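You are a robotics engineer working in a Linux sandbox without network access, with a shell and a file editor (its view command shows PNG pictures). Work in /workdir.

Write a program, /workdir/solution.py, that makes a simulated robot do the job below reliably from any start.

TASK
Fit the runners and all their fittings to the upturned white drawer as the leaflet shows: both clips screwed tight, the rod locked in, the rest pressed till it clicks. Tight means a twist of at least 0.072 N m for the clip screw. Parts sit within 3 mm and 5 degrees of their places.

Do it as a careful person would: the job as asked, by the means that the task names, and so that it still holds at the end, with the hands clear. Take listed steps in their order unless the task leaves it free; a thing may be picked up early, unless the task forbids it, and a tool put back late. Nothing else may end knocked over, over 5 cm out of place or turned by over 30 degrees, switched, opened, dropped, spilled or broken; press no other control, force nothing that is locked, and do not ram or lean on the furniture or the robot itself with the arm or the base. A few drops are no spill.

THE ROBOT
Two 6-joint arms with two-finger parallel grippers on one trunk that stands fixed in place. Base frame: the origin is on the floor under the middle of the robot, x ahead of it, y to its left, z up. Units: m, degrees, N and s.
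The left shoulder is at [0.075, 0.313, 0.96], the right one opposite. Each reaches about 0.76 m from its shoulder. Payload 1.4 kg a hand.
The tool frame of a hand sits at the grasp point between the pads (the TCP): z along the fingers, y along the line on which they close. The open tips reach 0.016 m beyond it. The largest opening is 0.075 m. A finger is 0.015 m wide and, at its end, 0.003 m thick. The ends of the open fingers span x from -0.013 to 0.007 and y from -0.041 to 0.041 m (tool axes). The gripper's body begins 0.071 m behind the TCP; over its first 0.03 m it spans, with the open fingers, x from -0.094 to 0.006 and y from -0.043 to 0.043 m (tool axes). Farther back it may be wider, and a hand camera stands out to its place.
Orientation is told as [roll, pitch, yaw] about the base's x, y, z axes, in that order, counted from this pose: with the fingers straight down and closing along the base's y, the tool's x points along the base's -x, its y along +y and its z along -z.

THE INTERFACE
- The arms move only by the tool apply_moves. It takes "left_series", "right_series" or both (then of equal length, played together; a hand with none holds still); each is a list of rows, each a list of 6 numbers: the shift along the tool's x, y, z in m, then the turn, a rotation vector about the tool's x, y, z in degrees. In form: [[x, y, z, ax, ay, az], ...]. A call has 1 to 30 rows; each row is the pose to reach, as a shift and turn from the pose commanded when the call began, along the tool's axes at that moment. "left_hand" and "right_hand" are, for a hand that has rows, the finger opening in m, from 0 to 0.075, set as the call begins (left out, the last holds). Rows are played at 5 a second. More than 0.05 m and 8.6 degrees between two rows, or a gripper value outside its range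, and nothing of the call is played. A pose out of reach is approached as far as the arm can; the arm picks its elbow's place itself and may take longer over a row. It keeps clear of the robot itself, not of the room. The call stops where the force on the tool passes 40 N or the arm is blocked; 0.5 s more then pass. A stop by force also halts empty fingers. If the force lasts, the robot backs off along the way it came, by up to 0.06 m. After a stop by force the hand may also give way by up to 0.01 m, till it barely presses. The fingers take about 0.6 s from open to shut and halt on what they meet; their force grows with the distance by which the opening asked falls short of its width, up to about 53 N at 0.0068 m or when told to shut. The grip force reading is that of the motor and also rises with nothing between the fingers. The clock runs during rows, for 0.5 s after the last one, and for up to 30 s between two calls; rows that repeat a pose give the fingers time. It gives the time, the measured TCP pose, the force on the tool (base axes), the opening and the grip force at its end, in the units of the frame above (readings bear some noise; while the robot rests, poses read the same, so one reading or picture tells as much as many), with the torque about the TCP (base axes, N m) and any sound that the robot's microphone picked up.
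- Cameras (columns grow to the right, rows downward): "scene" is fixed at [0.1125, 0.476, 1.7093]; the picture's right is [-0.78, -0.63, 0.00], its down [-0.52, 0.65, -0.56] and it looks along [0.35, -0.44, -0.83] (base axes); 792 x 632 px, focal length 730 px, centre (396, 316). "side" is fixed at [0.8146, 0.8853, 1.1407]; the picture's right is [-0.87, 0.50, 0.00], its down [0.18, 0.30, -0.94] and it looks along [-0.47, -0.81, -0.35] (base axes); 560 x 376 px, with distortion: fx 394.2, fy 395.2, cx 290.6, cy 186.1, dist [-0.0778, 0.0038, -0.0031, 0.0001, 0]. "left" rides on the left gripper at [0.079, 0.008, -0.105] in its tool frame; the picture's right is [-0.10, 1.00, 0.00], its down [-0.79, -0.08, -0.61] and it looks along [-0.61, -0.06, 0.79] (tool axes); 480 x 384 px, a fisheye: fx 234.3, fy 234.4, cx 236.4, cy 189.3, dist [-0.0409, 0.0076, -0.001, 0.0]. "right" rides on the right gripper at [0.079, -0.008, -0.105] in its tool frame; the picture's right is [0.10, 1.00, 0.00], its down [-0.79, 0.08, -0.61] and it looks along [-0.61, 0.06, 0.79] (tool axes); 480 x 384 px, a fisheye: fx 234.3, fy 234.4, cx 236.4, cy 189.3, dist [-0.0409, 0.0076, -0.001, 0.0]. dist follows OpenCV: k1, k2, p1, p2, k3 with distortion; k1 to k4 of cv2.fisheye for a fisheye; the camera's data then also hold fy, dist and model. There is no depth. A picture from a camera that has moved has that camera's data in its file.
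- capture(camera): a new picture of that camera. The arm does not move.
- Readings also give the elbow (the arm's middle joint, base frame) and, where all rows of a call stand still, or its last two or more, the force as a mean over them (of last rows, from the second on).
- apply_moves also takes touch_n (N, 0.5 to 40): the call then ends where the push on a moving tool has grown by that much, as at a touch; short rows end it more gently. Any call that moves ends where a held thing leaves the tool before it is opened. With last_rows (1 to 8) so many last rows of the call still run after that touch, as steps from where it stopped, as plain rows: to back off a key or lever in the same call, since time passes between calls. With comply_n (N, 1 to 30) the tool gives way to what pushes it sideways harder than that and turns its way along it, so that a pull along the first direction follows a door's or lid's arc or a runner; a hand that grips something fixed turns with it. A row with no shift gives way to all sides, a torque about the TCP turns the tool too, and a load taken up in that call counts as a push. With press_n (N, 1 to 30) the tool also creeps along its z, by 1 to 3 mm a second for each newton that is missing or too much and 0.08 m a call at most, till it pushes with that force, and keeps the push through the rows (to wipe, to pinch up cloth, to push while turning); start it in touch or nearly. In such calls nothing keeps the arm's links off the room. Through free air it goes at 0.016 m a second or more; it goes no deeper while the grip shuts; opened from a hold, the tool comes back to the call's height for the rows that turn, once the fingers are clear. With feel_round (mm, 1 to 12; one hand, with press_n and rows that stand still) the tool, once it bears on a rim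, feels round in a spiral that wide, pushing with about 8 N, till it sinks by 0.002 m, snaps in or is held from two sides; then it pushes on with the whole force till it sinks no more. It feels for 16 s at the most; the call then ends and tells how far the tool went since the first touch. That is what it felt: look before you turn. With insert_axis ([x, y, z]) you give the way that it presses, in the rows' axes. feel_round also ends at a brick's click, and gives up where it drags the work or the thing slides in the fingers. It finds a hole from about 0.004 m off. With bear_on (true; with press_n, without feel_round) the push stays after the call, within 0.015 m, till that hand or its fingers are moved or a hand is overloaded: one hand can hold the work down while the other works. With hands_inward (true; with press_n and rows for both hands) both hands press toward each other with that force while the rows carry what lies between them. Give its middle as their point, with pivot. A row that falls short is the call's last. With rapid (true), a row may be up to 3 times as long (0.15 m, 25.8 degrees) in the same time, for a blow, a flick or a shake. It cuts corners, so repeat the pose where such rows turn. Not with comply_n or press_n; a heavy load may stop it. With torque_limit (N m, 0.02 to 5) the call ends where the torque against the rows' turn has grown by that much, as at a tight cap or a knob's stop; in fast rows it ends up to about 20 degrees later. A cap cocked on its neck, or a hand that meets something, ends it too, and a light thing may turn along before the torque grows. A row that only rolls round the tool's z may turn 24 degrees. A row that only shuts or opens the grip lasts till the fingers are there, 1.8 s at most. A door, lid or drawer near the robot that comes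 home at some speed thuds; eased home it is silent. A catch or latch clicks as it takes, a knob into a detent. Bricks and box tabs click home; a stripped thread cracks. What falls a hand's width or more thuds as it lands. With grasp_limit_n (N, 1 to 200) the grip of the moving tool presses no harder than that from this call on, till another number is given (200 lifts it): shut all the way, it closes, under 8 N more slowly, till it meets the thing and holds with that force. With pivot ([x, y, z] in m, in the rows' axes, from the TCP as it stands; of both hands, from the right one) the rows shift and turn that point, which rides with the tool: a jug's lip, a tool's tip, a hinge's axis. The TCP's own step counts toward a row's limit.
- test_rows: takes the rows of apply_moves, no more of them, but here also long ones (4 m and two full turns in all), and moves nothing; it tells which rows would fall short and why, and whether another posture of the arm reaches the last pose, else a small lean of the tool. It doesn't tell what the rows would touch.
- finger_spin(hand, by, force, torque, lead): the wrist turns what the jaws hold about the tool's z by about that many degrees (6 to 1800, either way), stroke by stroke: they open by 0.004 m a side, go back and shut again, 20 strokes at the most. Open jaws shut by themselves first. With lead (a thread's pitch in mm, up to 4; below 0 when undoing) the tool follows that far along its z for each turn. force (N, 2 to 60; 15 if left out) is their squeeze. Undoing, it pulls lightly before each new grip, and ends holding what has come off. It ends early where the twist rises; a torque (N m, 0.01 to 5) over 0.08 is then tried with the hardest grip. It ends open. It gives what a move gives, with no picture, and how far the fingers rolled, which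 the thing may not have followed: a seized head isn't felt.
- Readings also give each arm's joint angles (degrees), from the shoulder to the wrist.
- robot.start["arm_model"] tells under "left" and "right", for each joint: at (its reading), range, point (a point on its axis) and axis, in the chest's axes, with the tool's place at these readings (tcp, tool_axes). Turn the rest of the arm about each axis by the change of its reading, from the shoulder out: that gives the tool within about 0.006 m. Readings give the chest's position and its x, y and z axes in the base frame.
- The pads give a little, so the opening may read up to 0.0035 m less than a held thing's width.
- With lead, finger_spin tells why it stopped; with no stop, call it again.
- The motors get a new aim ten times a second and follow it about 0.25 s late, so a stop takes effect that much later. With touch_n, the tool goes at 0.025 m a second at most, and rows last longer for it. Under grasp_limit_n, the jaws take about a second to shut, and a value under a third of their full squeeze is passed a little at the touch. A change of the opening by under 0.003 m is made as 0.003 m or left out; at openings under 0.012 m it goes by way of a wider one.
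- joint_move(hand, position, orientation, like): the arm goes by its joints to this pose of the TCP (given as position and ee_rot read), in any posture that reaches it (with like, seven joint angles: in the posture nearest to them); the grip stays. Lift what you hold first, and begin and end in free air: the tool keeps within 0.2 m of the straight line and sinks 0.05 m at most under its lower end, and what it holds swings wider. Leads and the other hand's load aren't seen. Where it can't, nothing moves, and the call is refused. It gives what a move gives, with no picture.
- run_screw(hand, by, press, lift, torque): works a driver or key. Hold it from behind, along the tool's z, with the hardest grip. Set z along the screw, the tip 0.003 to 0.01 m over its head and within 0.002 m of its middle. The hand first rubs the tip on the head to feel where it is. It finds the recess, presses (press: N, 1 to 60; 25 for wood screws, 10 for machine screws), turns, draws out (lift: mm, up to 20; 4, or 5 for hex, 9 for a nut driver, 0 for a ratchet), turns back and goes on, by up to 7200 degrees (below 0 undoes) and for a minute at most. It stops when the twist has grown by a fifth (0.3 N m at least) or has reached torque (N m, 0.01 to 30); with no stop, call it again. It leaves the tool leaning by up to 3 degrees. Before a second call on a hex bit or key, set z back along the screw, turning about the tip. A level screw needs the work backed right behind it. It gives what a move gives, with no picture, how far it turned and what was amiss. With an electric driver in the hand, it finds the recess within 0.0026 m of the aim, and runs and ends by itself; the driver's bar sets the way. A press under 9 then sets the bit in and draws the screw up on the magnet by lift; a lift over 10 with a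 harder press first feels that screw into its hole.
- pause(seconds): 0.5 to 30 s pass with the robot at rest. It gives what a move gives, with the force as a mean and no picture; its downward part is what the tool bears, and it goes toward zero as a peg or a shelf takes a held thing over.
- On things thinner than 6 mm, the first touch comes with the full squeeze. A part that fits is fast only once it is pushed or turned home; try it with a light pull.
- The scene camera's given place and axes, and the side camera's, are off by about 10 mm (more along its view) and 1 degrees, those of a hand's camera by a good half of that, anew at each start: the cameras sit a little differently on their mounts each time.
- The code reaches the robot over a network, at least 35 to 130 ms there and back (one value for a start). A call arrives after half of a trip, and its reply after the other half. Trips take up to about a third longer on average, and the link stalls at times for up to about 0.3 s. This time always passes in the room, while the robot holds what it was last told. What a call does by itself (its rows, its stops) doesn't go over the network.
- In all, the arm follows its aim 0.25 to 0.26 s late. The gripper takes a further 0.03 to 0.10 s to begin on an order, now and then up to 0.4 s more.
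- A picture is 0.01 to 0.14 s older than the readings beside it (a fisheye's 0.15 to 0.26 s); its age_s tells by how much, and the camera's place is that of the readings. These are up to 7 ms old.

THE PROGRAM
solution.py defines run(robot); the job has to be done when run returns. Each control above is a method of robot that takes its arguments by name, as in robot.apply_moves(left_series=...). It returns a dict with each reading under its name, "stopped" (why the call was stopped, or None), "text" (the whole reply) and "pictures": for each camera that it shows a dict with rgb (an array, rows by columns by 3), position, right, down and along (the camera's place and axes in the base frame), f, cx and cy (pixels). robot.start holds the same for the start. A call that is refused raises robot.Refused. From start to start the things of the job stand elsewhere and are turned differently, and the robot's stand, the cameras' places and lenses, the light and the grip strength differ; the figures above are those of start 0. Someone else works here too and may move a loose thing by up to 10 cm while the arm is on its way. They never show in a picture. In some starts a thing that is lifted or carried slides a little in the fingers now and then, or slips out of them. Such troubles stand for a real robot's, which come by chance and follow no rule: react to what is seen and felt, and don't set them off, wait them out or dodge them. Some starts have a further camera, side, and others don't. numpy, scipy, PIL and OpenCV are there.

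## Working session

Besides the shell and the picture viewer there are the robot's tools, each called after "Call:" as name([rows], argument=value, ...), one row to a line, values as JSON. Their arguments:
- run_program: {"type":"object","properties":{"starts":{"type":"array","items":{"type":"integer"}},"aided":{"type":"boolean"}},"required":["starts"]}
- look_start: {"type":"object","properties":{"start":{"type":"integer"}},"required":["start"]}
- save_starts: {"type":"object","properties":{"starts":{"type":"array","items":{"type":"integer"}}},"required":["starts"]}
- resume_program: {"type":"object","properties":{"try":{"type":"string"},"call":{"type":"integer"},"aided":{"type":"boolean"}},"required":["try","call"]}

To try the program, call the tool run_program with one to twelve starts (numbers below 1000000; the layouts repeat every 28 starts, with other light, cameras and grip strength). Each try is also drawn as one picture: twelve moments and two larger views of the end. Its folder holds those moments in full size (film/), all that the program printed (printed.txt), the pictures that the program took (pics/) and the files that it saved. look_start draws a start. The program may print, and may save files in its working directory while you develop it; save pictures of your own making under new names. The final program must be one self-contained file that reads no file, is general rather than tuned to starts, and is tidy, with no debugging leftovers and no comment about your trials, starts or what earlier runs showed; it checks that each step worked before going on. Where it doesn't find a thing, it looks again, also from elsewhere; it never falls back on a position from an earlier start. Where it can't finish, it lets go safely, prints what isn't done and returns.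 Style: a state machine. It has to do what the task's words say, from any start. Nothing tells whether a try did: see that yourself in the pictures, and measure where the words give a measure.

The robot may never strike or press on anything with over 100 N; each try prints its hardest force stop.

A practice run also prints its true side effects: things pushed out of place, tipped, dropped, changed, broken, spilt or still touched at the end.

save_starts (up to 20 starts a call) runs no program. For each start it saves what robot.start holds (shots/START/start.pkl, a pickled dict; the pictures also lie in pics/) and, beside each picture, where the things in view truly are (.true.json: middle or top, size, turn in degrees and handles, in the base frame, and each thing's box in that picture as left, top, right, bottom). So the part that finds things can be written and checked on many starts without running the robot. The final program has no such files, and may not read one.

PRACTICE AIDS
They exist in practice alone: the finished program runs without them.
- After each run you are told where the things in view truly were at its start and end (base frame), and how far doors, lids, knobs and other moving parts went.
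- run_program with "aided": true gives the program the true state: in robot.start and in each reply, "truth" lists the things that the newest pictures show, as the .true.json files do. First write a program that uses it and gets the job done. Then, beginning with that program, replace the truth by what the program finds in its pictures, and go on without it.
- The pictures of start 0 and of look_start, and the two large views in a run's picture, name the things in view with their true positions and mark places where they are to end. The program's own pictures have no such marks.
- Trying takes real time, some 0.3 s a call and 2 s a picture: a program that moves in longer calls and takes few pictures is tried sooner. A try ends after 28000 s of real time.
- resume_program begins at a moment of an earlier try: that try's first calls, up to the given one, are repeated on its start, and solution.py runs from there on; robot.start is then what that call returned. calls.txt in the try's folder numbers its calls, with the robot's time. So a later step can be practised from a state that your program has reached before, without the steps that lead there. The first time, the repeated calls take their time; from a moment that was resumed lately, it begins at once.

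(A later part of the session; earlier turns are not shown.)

```bash
cd /workdir; ls; ls src; wc -l src/*
```

```text
__pycache__
bak
build.sh
fake
pics
runs
shots
solution.py
src
start0
tools
v
a_base.py
b_shapes.py
c_vision.py
d_models.py
e_arm.py
f_scene.py
g_space.py
h_grasp.py
i_find.py
j_job.py
x_all.py
x_dev.py
x_drag.py
x_e1.py
x_fric.py
x_fric2.py
x_ins.py
x_mode.py
x_park.py
x_probe.py
x_quiet.py
x_run.py
x_simple.py
x_survey.py
x_survey2.py
x_survey3.py
   222 src/a_base.py
   144 src/b_shapes.py
   257 src/c_vision.py
   157 src/d_models.py
   307 src/e_arm.py
   197 src/f_scene.py
   214 src/g_space.py
   466 src/h_grasp.py
   266 src/i_find.py
   875 src/j_job.py
     2 src/x_all.py
    29 src/x_dev.py
    22 src/x_drag.py
    15 src/x_e1.py
    42 src/x_fric.py
    19 src/x_fric2.py
    68 src/x_ins.py
     4 src/x_mode.py
    16 src/x_park.py
    13 src/x_probe.py
     1 src/x_quiet.py
    67 src/x_run.py
    31 src/x_simple.py
    27 src/x_survey.py
    12 src/x_survey2.py
    18 src/x_survey3.py
  3491 total
```

```bash
cd /workdir; cat src/j_job.py
```

```text
# ---------------------------------------------------------------- the job

STEPS = (('clip',), ('screw',), ('lever', 'wheel'), ('runner',), ('damper', 'buffer'), ('bearing',), ('rod',), ('lock',))
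LOOKOUTS = ((0.32, 0.44, 1.04), (0.26, 0.3, 1.0), (0.4, 0.36, 1.02))
SURVEY = ((-0.15, 0.38), (0.06, 0.44), (0.19, 0.33), (0.195, 0.13), (-0.185, 0.19))
WIDER_SURVEY = ((-0.06, 0.06), (0.06, 0.08), (-0.02, 0.2), (-0.08, 0.52), (0.13, 0.52), (0.24, 0.22), (0.22, 0.0), (-0.17, 0.03))
ENTRIES = {'clip': vec(5, 0, 0) * MM, 'runner': vec(4, -4, 0) * MM}
PUSHES = {'clip': (10,), 'runner': (16, 22, 26, 30, 34), 'rod': (6,), 'screw': ()}
ROD_SHIFTS = (0, 3.5, -3.5, 7, -7, 0, 10.5, -10.5, 2, -2, 5, -5, 9, -9)
MOST_TRIES, MOST_DABS, MOST_HOOKS, MOST_DRAGS, MOST_TROUBLES = 24, 14, 8, 12, 40
OTHER = {'left': 'right', 'right': 'left'}
TIGHT, ROLL_SPRING, ROUND_HEAD, OFF_HEAD = 0.072, 7.5, 0.0175, 0.013


class Trouble(Exception):
    """A move didn't go as planned."""


def must(done):
    if not done:
        raise Trouble


def raised(T, height, way=EZ):
    return shifted(T, height * way)


class Holes:
    """Where the holes may truly be, from where they are thought to be; they are less sure along the line of sight."""

    PLACES = np.array([[x, y, 0] for x in range(-20, 21) for y in range(-20, 21)]) * 0.25 * MM

    def __init__(self, along, spread, across):
        """across is 1 for the axes along which the pegs have to meet them."""
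        miss = np.hypot(self.PLACES @ along / 0.001, self.PLACES @ np.cross(EZ, along) / 0.00065) / spread
        self.belief = (np.exp(-0.5 * miss ** 2) + 0.12 * np.exp(-0.5 * (miss / 2.2) ** 2)) * (self.PLACES == self.PLACES * across).all(1)
        self.across = across

    def rule_out(self, place):
        self.belief *= 1 - 0.85 * np.exp(-0.5 * (((self.PLACES - place) * self.across) ** 2).sum(1) / 0.0006 ** 2)

    def likeliest(self):
        return self.PLACES[cv2.GaussianBlur(self.belief.reshape(41, 41), (0, 0), 2.5).argmax()]


class Job:
    """The state machine. Each state is a method that returns the next one, or None when there is no more to do."""

    def __init__(self, robot):
        self.robot, self.scene = robot, Scene()
        self.arms = {hand: Arm(robot, hand) for hand in SIGN}
        self.arm = self.arms['left']
        self.order = [p for i, kinds in enumerate(STEPS) for hand in ('left', 'right', 'right', 'left')[2 * (i % 2):][:2]
                      for kind in kinds for p in self.scene.parts if (p.kind.name, p.hand) == (kind, hand)]
        self.unsurveyed = ['right', 'left']
        self.part = self.grip = self.held = self.target = self.rest = self.shift = self.stroke = self.after = None
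        self.troubles, self.drags, self.dragged, self.parking, self.restoring = 0, 0, 0.0, None, False
        self.width, self.seen, self.rounds, self.sure, self.pressed_before = 0.0, 0.0, 0, False, False
        for hand, arm in self.arms.items():
            arm.find_mount(robot.start['pictures'][hand])

    # ------------------------------------------------------------ moving and looking

    def space(self, without=None):
        return Space(self.scene, without)

    def load(self):
        return None if self.held is None else self.part.body(self.held)

    def use(self, hand):
        if self.arm.hand != hand:
            self.go(self.arm.rest, WIDEST)
            self.arm = self.arms[hand]

    def go(self, goal, opening=None, space=None):
        arm, load = self.arm, self.load()
        if opening is not None and opening > arm.opening and room_of(arm.hand, arm.q[None], opening)[0] < 0:
            self.go(goal, None, space)
            must(arm.hold(3, opening))
            return
        arm.opening = arm.opening if opening is None else max(opening, arm.opening)
        points = None if load is None else apply(load.T, load.shape.points[::3])
        stops, fault = route(arm, space or self.space(), goal, points)
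        note('go', len(stops), fault)
        if not arm.glide(stops, opening):
            arm.shunned.append(goal)
            raise Trouble
        if arm.adrift:
            must(arm.anchor(arm.calibration.true(goal)))

    def way_up(self, T):
        return ways_up(self.arm, *stack([T]), self.held is None)[0]

    def hover(self, T, opening=None, lowest=0.012):
        """Goes to a free place above the tool pose T; gives the heights that lead down from there."""
        arm, load, way, space = self.arm, self.load(), self.way_up(T), self.space()
        heights = lowest + np.arange(6) * 0.007
        p = T[:3, 3] + np.outer(heights, way)
        R = np.repeat(T[None, :3, :3], len(p), 0)
        width = arm.width if opening is None else opening
        q, room = arm.calibration.joints_many(R, p, width)
        levels = space.clearance(arm.hand, R, p, q, width, TRAVEL + 1)
        if load is not None:
            levels = np.minimum(levels, space.levels(apply(load.T, load.shape.points[::3]) @ R[0].T + p[:, None], 0, TRAVEL + 1))
        height = heights[np.argmax(levels - 0.01 * np.arange(len(p)) + 9 * np.minimum(room - 0.3, 0))]
        self.go(arm.joints_for(raised(T, height, way)), opening, space)
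        return np.r_[height, np.linspace(height, 0, 2 + int(height / 0.007))[:-1]]

    def look(self):
        part = self.part if self.part is not None and self.part.state != 'slot' else None
        expected = self.arm.pose()
        view = look(self.arm, self.scene, part, self.load())
        note_view(self, view, expected)
        return view

    def look_at(self, point, distance, others=()):
        q = viewpoint(self.arm, self.space(), point, distance, [v.T[:3, 3] for v in others])
        if q is None:
            return []
        self.go(q, WIDEST)
        return [self.look()]

    def rise(self, height, opening=None):
        """Draws the hand straight up, shaking it so that it doesn't drag."""
        arm, T, height = self.arm, self.arm.pose(), max(height, 0.028 * self.arm.adrift)
        poses = [raised(T, h, self.way_up(T)) for h in np.r_[0.002, 0.005, np.linspace(0.009, height, 1 + int(height / 0.009))]]
        poses = [P for P, room in zip(poses, arm.calibration.joints_many(*stack(poses), arm.width)[1]) if room > -1] or poses[:1]
        arm.play(arm.through(poses) + [arm.aim(arm.joints_for(poses[-1]))], opening)
        if arm.adrift:
            must(arm.anchor(poses[-1]))

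    def reach(self, T, by=(), close=0.0012, **options):
        """Settles at T again and again until the fingertips are that close to it; gives the distance that is left."""
        arm = self.arm
        must(arm.settle(T, by, **options))
        first = arm.miss(T)
        arm.adapt(T, 0.15 * (norm(first) < 0.005))
        bias = arm.bias
        try:
            for turn_number in range(7):
                miss, slack = arm.miss(T), close * (1 + 0.1 * turn_number)
                if max(abs(miss[2]), norm(miss[:2])) < slack or turn_number > 2 and miss[2] > 0.006:
                    break
                arm.adapt(T, 0.25)
                must(arm.settle(T) if abs(miss[2]) > slack else arm.trim(T))
        finally:
            arm.bias = bias
        note('reach', turn_number, first * 1e3, arm.miss(T) * 1e3, np.degrees(arm.bias) * 10)
        return norm(arm.miss(T))

    def refit(self, view, T, prior):
        """The score and the pose with which the part in hand or at rest fits a view near the pose T."""
        part, scene = self.part, self.scene
        body = part.body(T)
        fit = Fit([view], [body], scene.landmarks(part) + scene.surroundings(part), body.centre(), prior, None, (5, 3.5, 2.5, 1.5), 300)
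        return fit.score * (fit.count > 8), fit.M @ T

    def shows(self, view, T):
        """The share of the part that shows its colour where it would at the pose T; about a half if the view can't tell."""
        body = self.part.body(T)
        drawn, shown = Patch(view, self.scene, self.part, body.centre(), body.shape.radius).cover(body)
        note('cover', drawn, shown)
        return 0.55 if drawn < 40 else shown / drawn

    def lose(self, place):
        self.part.state, self.part.hint, self.held, self.arm.burden = 'lost', place, None, 0.0
        return self.choose

    # ------------------------------------------------------------ finding the parts

    def park(self):
        """Takes both hands out to the sides, so that neither is in the other's way."""
        self.after = self.park
        for self.arm in sorted(self.arms.values(), key=lambda arm: -arm.side * arm.read[1, 3]):
            must(self.arm.glide([self.arm.rest], WIDEST))
        self.after = self.seek_board
        return self.seek_board

    def seek_board(self):
        """Finds the board in the first pictures, or else in new ones with the hands elsewhere."""
        first = self.robot.start['pictures']
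        board = find_board(first, self.scene)
        for place in LOOKOUTS:
            if board is None:
                for hand, self.arm in self.arms.items():
                    must(self.arm.glide([solve(hand, pose(turn(EY, -25) @ DOWN, place * vec(1, SIGN[hand], 1)))]))
                board = find_board({name: self.robot.capture(camera=name)['pictures'][name] for name in first}, self.scene)
        if board is None:
            print('The board with the drawer was not found.')
            return None
        note('board', board[:3, 3] * 1e3)
        for hand, arm in self.arms.items():
            arm.calibration = Calibration(hand, board)
        self.after = None
        return self.choose

    def survey(self):
        """Looks over one side of the board for parts that have left their slots."""
        hand, self.part = self.unsurveyed[0], None
        parts = [p for p in self.scene.parts if p.hand == hand]
        self.use(hand)
        must(self.arm.glide([solve(hand, pose(DOWN, (0.28, 0.41 * SIGN[hand], 0.97)))]))
        views = [self.look()] + self.tour(SURVEY)
        find_leaflet(views, self.scene, hand)
        for part in parts:
            drawn, shown = self.in_slot(part, views)
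            part.state = 'lost' if shown < 0.25 * drawn else 'slot'
        note('missing', [p.name for p in self.scene.parts if p.state == 'lost'], vec(*self.scene.feet[hand]) * 1e3)
        self.unsurveyed.remove(hand)
        self.identify(views, parts)
        return self.choose

    def in_slot(self, part, views):
        """In how many pixels the part should show if it were in its slot, and in how many it does."""
        body = part.body(part.slot)
        return sum((Patch(v, self.scene, part, body.centre(), part.shape.radius).cover(body) for v in views), vec(0, 0))

    def tour(self, places):
        points = [vec(x, y * self.arm.side, 0) for x, y in places]
        space = self.space()
        return [v for point in points for v in self.look_at(point + (space.height(point) + 0.008) * EZ, 0.23)]

    def identify(self, views, parts):
        """Takes a closer look at whatever the views show that could be one of these parts, while any is lost."""
        spots = [(spot, k) for k, view in enumerate(views) for spot in spots_in(view, self.scene)]
        backing = [len({j for other, j in spots if other.family == spot.family and norm(other.place - spot.place) < 0.018})
                   for spot, _ in spots]
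        spots = list(zip([spot for spot, _ in spots], backing))
        for _ in range(3 + 2 * sum(p.state == 'lost' for p in parts)):
            ranked = [(spot.unlike(p) - 2.0 * min(n, 3), spot) for spot, n in spots for p in parts if p.state == 'lost']
            unlike, spot = min(ranked, key=lambda r: r[0], default=(math.inf, None))
            if unlike > 5:
                return
            found = self.inspect(spot.place, [p for p in parts if p.state == 'lost' and spot.unlike(p) < 14])
            note('spot', spot.place * 1e3, round(unlike, 1), found and found.name)
            points = spot.place[None] if found is None else apply(found.T, found.shape.points)
            spots = [(s, n) for s, n in spots if s.family != spot.family or np.linalg.norm(points - s.place, axis=1).min() > 0.012]

    def inspect(self, place, parts, views=()):
        """Looks at a place from several sides until it is clear which of the parts lies there, and how; gives that part."""
        views, best = list(views), None
        for count in range(2, 5):
            while len(views) < count:
                more = self.look_at(place, 0.21 if any(p.long for p in parts) else 0.15, views)
                if not more:
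                    break
                views += more
            if not views:
                return None
            space = self.space()
            sightings = sorted((Sighting(p, views, self.scene, space, place) for p in parts), key=lambda s: -s.score)
            if sightings[0].score < 0.45:
                sightings = sorted(sightings + [Sighting(p, views, self.scene, space, place, True) for p in parts], key=lambda s: -s.score)
            if best is not None and sightings[0].score < best.score - 0.12:
                continue
            best = sightings[0]
            lead = min([best.lead] + [best.score - s.score for s in sightings if s.part is not best.part])
            note('sighting', [(s.part.name, round(s.score, 2)) for s in sightings], round(lead, 2), best.T is not None and told_off(self, best.part, best.T))
            if best.score < 0.25 or best.score < 0.4 and count > 2 or best.score > 0.6 and lead > 0.05 or len(views) < count:
                break
            place = best.part.body(best.T).centre()
        if best.score < 0.45:
            return None
        best.part.T, best.part.state, best.part.hint = best.T, 'loose', None
        return best.part

    def find(self):
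        """Looks for a lost part: where it was last, then all over its side, then on the other side.
        One that was let go in its seat and lies nowhere near is first felt for there."""
        part, hint = self.part, self.part.hint
        part.tries, part.hint = part.tries + 1, None
        if hint is not None:
            self.use('left' if hint[1] + 0.1 * self.arm.side > 0 else 'right')
            views = []
            for distance in (0.2, 0.25):
                if part.state == 'lost':
                    views += self.look_at(hint, distance, views)
                    self.search(views, [part])
            if part.state == 'lost':
                self.inspect(hint, [part])
        if part.presumed is not None and (part.state == 'lost' or part.apart(part.T, part.presumed) < 0.005):
            part.T, part.state, part.presumed = part.presumed, 'set', None
        for hand, places in ((part.hand, SURVEY), (part.hand, WIDER_SURVEY), (OTHER[part.hand], SURVEY + WIDER_SURVEY)):
            if part.state == 'lost':
                self.use(hand)
                self.search(self.tour(places), [p for p in self.scene.parts if p.hand == part.hand])
        part.tries += 3 * (part.state == 'lost')
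        return self.choose

    def search(self, views, parts):
        for part in parts:
< truncated lines 294-586 >
...)
        part.hooked += 1
        note('hook', len(poses), att(poses[0]), (apply(poses[0], TIP * EZ) - middle) * 1e3)
        arm, start = self.arm, poses[0]
        heights = self.hover(start, 0.0, 0.02)
        self.look()
        self.reach(raised(start, heights[0], self.way_up(start)), close=0.002)
        self.lose(middle + 0.7 * (poses[-1] - start)[:3, 3])
        part.failed = []
        must(arm.play(arm.through([raised(start, h, self.way_up(start)) for h in heights] + poses[:1] + poses + poses[-2:-4:-1])))
        note('hooked', arm.miss(poses[-3]) * 1e3, told(self, part, part.hint))
        self.rise(0.035)
        return self.choose

    def restore(self):
        """Slides the board back to where it stood."""
        self.drags, self.restoring = self.drags * self.restoring, True
        for hand in sorted(SIGN, key=lambda hand: -abs(self.scene.displaced(hand))):
            away = self.scene.displaced(hand)
            state = self.sliding(hand, np.clip(-away, -0.07, 0.07)) if abs(away) > 0.02 else None
            if state is not None:
                return state
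        return self.finish

    # ------------------------------------------------------------ fitting

    def at(self, height, aside=0.0):
        """The tool's pose for the held part this high over its seat."""
        return shifted(self.target, height * EZ + aside) @ inv(self.held)

    def offset(self):
        """Where the held part's pegs are, from where they are to be."""
        return apply(self.arm.pose() @ self.held, self.part.pegs) - apply(self.target, self.part.pegs)

    def push(self, steps, aside=0.0, rest=1):
        """Pushes the held part straight down, shaking; each step is a height and a force."""
        arm, point = self.arm, apply(self.target, self.part.pegs) + aside
        path = [arm.pushing(self.at(height, aside), -force * EZ, point) for height, force in steps]
        return arm.play(arm.shaken(path, 1.15 * (-1.0) ** np.arange(len(path))) + path[-1:] * rest)

    def insert(self):
        """Dabs the pegs where their holes most likely are, until they sink in."""
        part, arm, name, depth = self.part, self.arm, self.part.kind.name, self.part.kind.depth
        entry = ENTRIES.get(name, 0 * EZ) * vec(1, part.side, 1)
        heights = self.hover(self.at(depth + 0.003, entry), lowest=0.006)
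        self.holding()
        view = self.look()
        if not self.see_held(view) and self.rounds:
            self.sure = False
            return self.carry
        if len(heights) > 4:
            must(arm.settle(self.at(depth + 0.008, entry), [self.at(depth + 0.003 + h, entry) for h in heights[:-1]]))
            view, heights = self.look(), heights[-1:]
            self.see_held(view)
        point, drift = apply(self.target, part.pegs), np.zeros(3)
        across = vec(1, name not in ('rod', 'lock'), 0)
        holes = Holes(unit((point - view.T[:3, 3]) * vec(1, 1, 0) + 1e-6), 1 + 0.6 * self.rounds, across)
        for dab in range(MOST_DABS):
            aside = (ROD_SHIFTS[dab] * MM * EY if name == 'rod' else holes.likeliest()) - drift
            swing = nudge(np.r_[0, 0, 0, 0, 0, (0, 1, 0, -1)[dab % 4] * (dab > 5) * 0.0007 / part.shape.radius], point)
            way = [self.at(depth + 0.003 + h, aside + entry * min(h / 0.005, 1)) for h in heights]
            must(arm.land(swing @ self.at(depth, aside), point + aside, 4 if name == 'rod' else 2.5, way))
            if self.offset()[2] < depth - 0.0011 and norm(self.offset() * across) < 0.004:
                must(self.push([(self.offset()[2] - h * MM, f) for h, f in ((0.5, 3), (1, 4), (1.5, 4))], self.offset() * vec(1, 1, 0)))
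            self.holding()
            offset = self.offset()
            note('dab', aside * 1e3, off(arm.pose() @ self.held, self.target), told(self, part, self.target[:3, 3]))
            sunk, touching = offset[2] < depth - 0.0026 and norm(offset * across) < 0.004, abs(offset[2] - depth) < 0.0026
            if sunk and self.lined_up(0.0018 + 0.0001 * dab):
                return self.press
            if touching or sunk:
                drift = drift + 0.35 * (np.clip(self.offset() - aside, -0.004, 0.004) * vec(1, 1, 0) - drift)
            if touching:
                heights = ()
                holes.rule_out(offset)
            if not touching or norm(offset[:2] - aside[:2]) > 0.005 or name == 'rod':
                arm.adrift |= not sunk and norm(offset - aside - depth * EZ) > 0.007
                heights, drift, touching = (0.009, 0.009, 0.006, 0.003), drift * (not arm.adrift), False
                self.rise(0.012)
            if dab % 4 == 1 or not touching:
                self.see_landed(touching)
        return self.withdraw

    def lined_up(self, slack):
        """Whether a part that has sunk in is at its place along its seat. The rod's gears set it there; a lock can slide."""
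        if self.part.kind.name == 'rod':
            tool = self.arm.pose()
            self.held = inv(tool) @ shifted(tool @ self.held, -self.offset()[1] * EY)
        elif self.part.kind.name == 'lock':
            self.see_held(self.look())
            note('lined', self.offset() * 1e3)
            return abs(self.offset()[1]) < slack
        return True

    def withdraw(self):
        """Lifts the held part off its seat for a new attempt; after two, the part is laid down and taken anew."""
        self.rise(0.02)
        self.rounds += 1
        self.sure, self.pressed_before = self.rounds < 2, False
        return self.carry

    def see_landed(self, touching):
        """Looks at the held part; the height at which it touches tells how far it is from the camera."""
        view = self.look()
        self.see_held(view)
        if touching:
            ray = unit(apply(view.tool, GRIP_POINT) - view.T[:3, 3])
            slide = np.clip(self.part.kind.depth - self.offset()[2], -0.002, 0.002) * ray * ray[2] / (ray[2] ** 2 + 0.15)
            self.held = inv(view.tool) @ shifted(view.tool @ self.held, 0.6 * slide)

    def press(self):
        """Pushes the part home in the grip until it clicks; it is let go only if it sits in its holes."""
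        part, arm, name, force = self.part, self.arm, self.part.kind.name, 3.0
        if name in ('screw', 'rod'):
            must(self.push([(h, 2) for h in np.linspace(self.offset()[2], part.kind.stands, 6)] + [(part.kind.stands, 3)] * 2))
        for goal in PUSHES.get(name, (17, 22, 27, 31)):
            if self.clicked():
                break
            height = np.clip(self.offset()[2], 0, part.kind.depth)
            done = self.push(zip(np.linspace(height, 0.5 * MM, 5), np.linspace(force, goal, 5)), rest=2)
            force = goal if done else 0.0
            note('push', goal, off(arm.pose() @ self.held, self.target), arm.force, arm.heard, told(self, part, self.target[:3, 3]))
            if not done:
                break
        if force > 3:
            self.push([(max(self.offset()[2], 0), f) for f in np.linspace(force, 4 if name == 'runner' else 1.5, 5)[1:]])
        self.holding()
        if not self.clicked():
            self.see_held(self.look())
            if norm(self.offset() - part.kind.stands * EZ) > 0.0045 or (self.pressed_before or name == 'lock') and not self.is_fast():
                return self.withdraw
        return self.let_go

    def let_go(self):
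        self.after = self.check
        self.release()
        return self.check

    def is_fast(self):
        """Tries the held part with a light pull; one that stays counts as having clicked."""
        height = self.offset()[2]
        self.push([(height + 0.002, -force) for force in (1, 3, 4.5, 4.5)])
        fast = self.offset()[2] < height + 0.0035
        note('fast', fast, self.offset() * 1e3, self.arm.heard)
        if fast:
            self.push([(height, 0)] * 2)
            self.arm.heard.append('click')
        return fast

    def clicked(self):
        sounds = [s for s in self.arm.heard if s in ('snap', 'click', 'pop')]
        return bool(sounds) and sounds[-1] != 'pop'

    def check(self):
        """Looks whether the part that was let go sits in its place."""
        part, name, self.after = self.part, self.part.kind.name, None
        expected = raised(self.target, part.kind.stands)
        view = self.look()
        score, T = self.refit(view, expected, stiffness((0.0007, 0.0007, 0.0012), min(1.5, 0.06 / part.shape.radius)))
        note('check', round(score, 2), off(T, expected), self.arm.heard, told(self, part, self.target[:3, 3]))
        if self.clicked():
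            part.T, part.state = self.target, 'home'
        elif score < 0.25 and not part.glints or part.apart(T, expected) > 0.0035 + 0.012 * part.shape.radius:
            part.presumed = expected
            return self.lose(part.body(expected).centre())
        elif name in ('clip', 'rod'):
            part.T, part.state = self.target, 'home'
        else:
            part.T, part.state = raised(expected, MM * (name != 'screw')), 'set'
        return self.choose

    def strokes(self, space):
        """Tool poses at the screw's head, from the start to the end of the longest turn that the hand can make."""
        arm, best = self.arm, []
        for lean in (12, 6, 18, 0):
            R = np.array([turn(EZ, yaw) @ turn(EY, -lean) @ DOWN for yaw in range(220, -221, -10)])
            p = self.part.seat[:3, 3] + 0.0012 * EZ + math.sin(math.radians(lean)) * 0.003 * EZ - R @ vec(0.002 + lean / 12e3, 0, TIP)
            q, room = arm.calibration.joints_many(R, p, ROUND_HEAD)
            first, on, last = (space.clearance(arm.hand, R, p + MM * EZ, q, width, 3) for width in (ROUND_HEAD, 0.009, OFF_HEAD))
            runs = [range(a, b + 1) for a in np.flatnonzero(first > 2) for b in np.flatnonzero(last > 2) if 0 < b - a < 21]
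            runs = [run for run in runs if room[run].min() > 3 and on[run].min() > 1]
            run = max(runs, key=lambda run: len(run) + 0.1 * min(room[run].min(), 15), default=())
            if len(run) > len(best) + 1:
                best = [pose(R[i], p[i]) for i in run]
        return best

    def tighten(self):
        """Turns the screw in by its head, stroke by stroke, until it resists with well over the twist asked."""
        self.use(self.part.hand)
        part, arm = self.part, self.arm
        part.tries += 1
        poses = self.strokes(self.space(part))
        note('strokes', len(poses), poses and between(poses[0][:3, 2], -EZ))
        must(len(poses) > 3)
        misses, back = 0, []
        for _ in range(520 // len(poses)):
            squeeze = 200 if part.turned > 2400 else 42
            gripped = free = self.grip_head(poses[0], squeeze, back)
            if gripped:
                path = arm.led([arm.joints_for(T) for T in poses[::-2][::-1]])
                free = arm.play(path + path[-1:], rapid=True, torque_limit=0.1 if part.turned > 1900 else 0.17)
                part.turned += (10 * len(poses) - 15) * free
            note('stroke', part.turned, free, arm.width, arm.squeeze, arm.miss(poses[-1]) * 1e3, told(self, part, part.seat[:3, 3]))
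            misses = 0 if gripped else misses + 1
            if free and part.turned < 2600:
                over = [arm.joints_for(raised(T, 0.016)) for T in poses[::-2] + poses[:1]]
                must(arm.play([solve(arm.hand, arm.command)] * 2 + arm.led(over[:1]) * 2, OFF_HEAD))
                back = arm.led(over)
                continue
            self.leave_head()
            if misses > 2:
                part.presumed = part.T
                return self.lose(part.seat[:3, 3])
            if gripped and self.twist(poses[len(poses) // 3], squeeze) > 1.25 * TIGHT:
                part.T, part.state = part.seat, 'home'
                return self.choose
            part.turned, back = part.turned + 60, []
        return self.choose

    def grip_head(self, T, squeeze, back=()):
        """Comes down on the screw's head and grips it; back is the rows that lead there from the last stroke."""
        arm = self.arm
        if not back:
            self.go(arm.joints_for(raised(T, 0.02)), ROUND_HEAD)
            self.look()
        if self.reach(T, [raised(T, h) for h in (0.014, 0.009, 0.005)], 0.0018, opening=ROUND_HEAD, first=back, rapid=True) > 0.0035:
            arm.adrift = True
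            return False
        must(arm.hold(3, 0.0, grasp_limit_n=squeeze))
        return 0.006 < arm.width < 0.0105

    def leave_head(self):
        must(self.arm.hold(2, self.arm.opening or self.arm.width + 0.005))
        self.rise(0.02)

    def twist(self, T, squeeze):
        """The twist with which the screw resists, told by the torque and by how much farther the wrist trails in the grip."""
        arm, head = self.arm, self.part.seat[:3, 3]

        def trail(start, degrees):
            poses = [nudge(np.r_[0, 0, 0, 0, 0, -math.radians(degrees + a)], head) @ start for a in (2, 4, 6, 6)]
            must(arm.play([arm.aim(arm.joints_for(P)) for P in poses]))
            return ROLL_SPRING * (solve(arm.hand, arm.command)[5] - arm.q[5]), arm.reply[arm.hand + '_moment'][2]

        self.go(arm.joints_for(raised(T, 0.02)))
        empty = [trail(raised(T, 0.02), a) for a in (0, 6)]
        gripping = [trail(T, a) for a in (0, 6, 12)] if self.grip_head(T, squeeze) else empty
        note('twist', np.array(empty).T * 100, np.array(gripping).T * 100, told(self, self.part, head))
        self.leave_head()
        return np.mean(gripping) - np.mean(empty)

    # ------------------------------------------------------------ ending

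    def recover(self):
        """Gets clear after a move was stopped, and goes on with the part if it is still in the hand."""
        part, arm = self.part, self.arm
        place = apply(arm.pose(), GRIP_POINT)
        arm.back_off()
        if part is not None:
            part.tries += 1
        if self.held is not None and arm.width > 0.003:
            if self.clicked():
                return self.let_go
            self.rise(0.025)
            return self.carry
        if self.held is not None:
            self.lose(place * vec(1, 1, 0) + (self.space().height(place) + 0.006) * EZ)
        elif self.grip is not None and part is self.grip.plan.part:
            part.failed.append(self.grip.tool)
        if arm.width > 0.003:
            arm.hold(2, min(arm.width + 0.008, WIDEST))
        self.rise(0.03)
        return self.after or self.choose

    def finish(self):
        """Takes the hand away."""
        self.go(self.arm.rest, WIDEST)


def run(robot):
    job = Job(robot)
    state = job.park
    while state is not None and job.troubles < MOST_TROUBLES + 10:
        try:
            state = state()
        except Exception as error:
            print(f'{state.__name__} was broken off: {error!r}')
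            state, job.troubles = job.recover, job.troubles + 1
    left = [part.name for part in job.order if part.state != 'home']
    print('Not fitted: ' + ', '.join(left) if left else 'All parts are fitted.')
```

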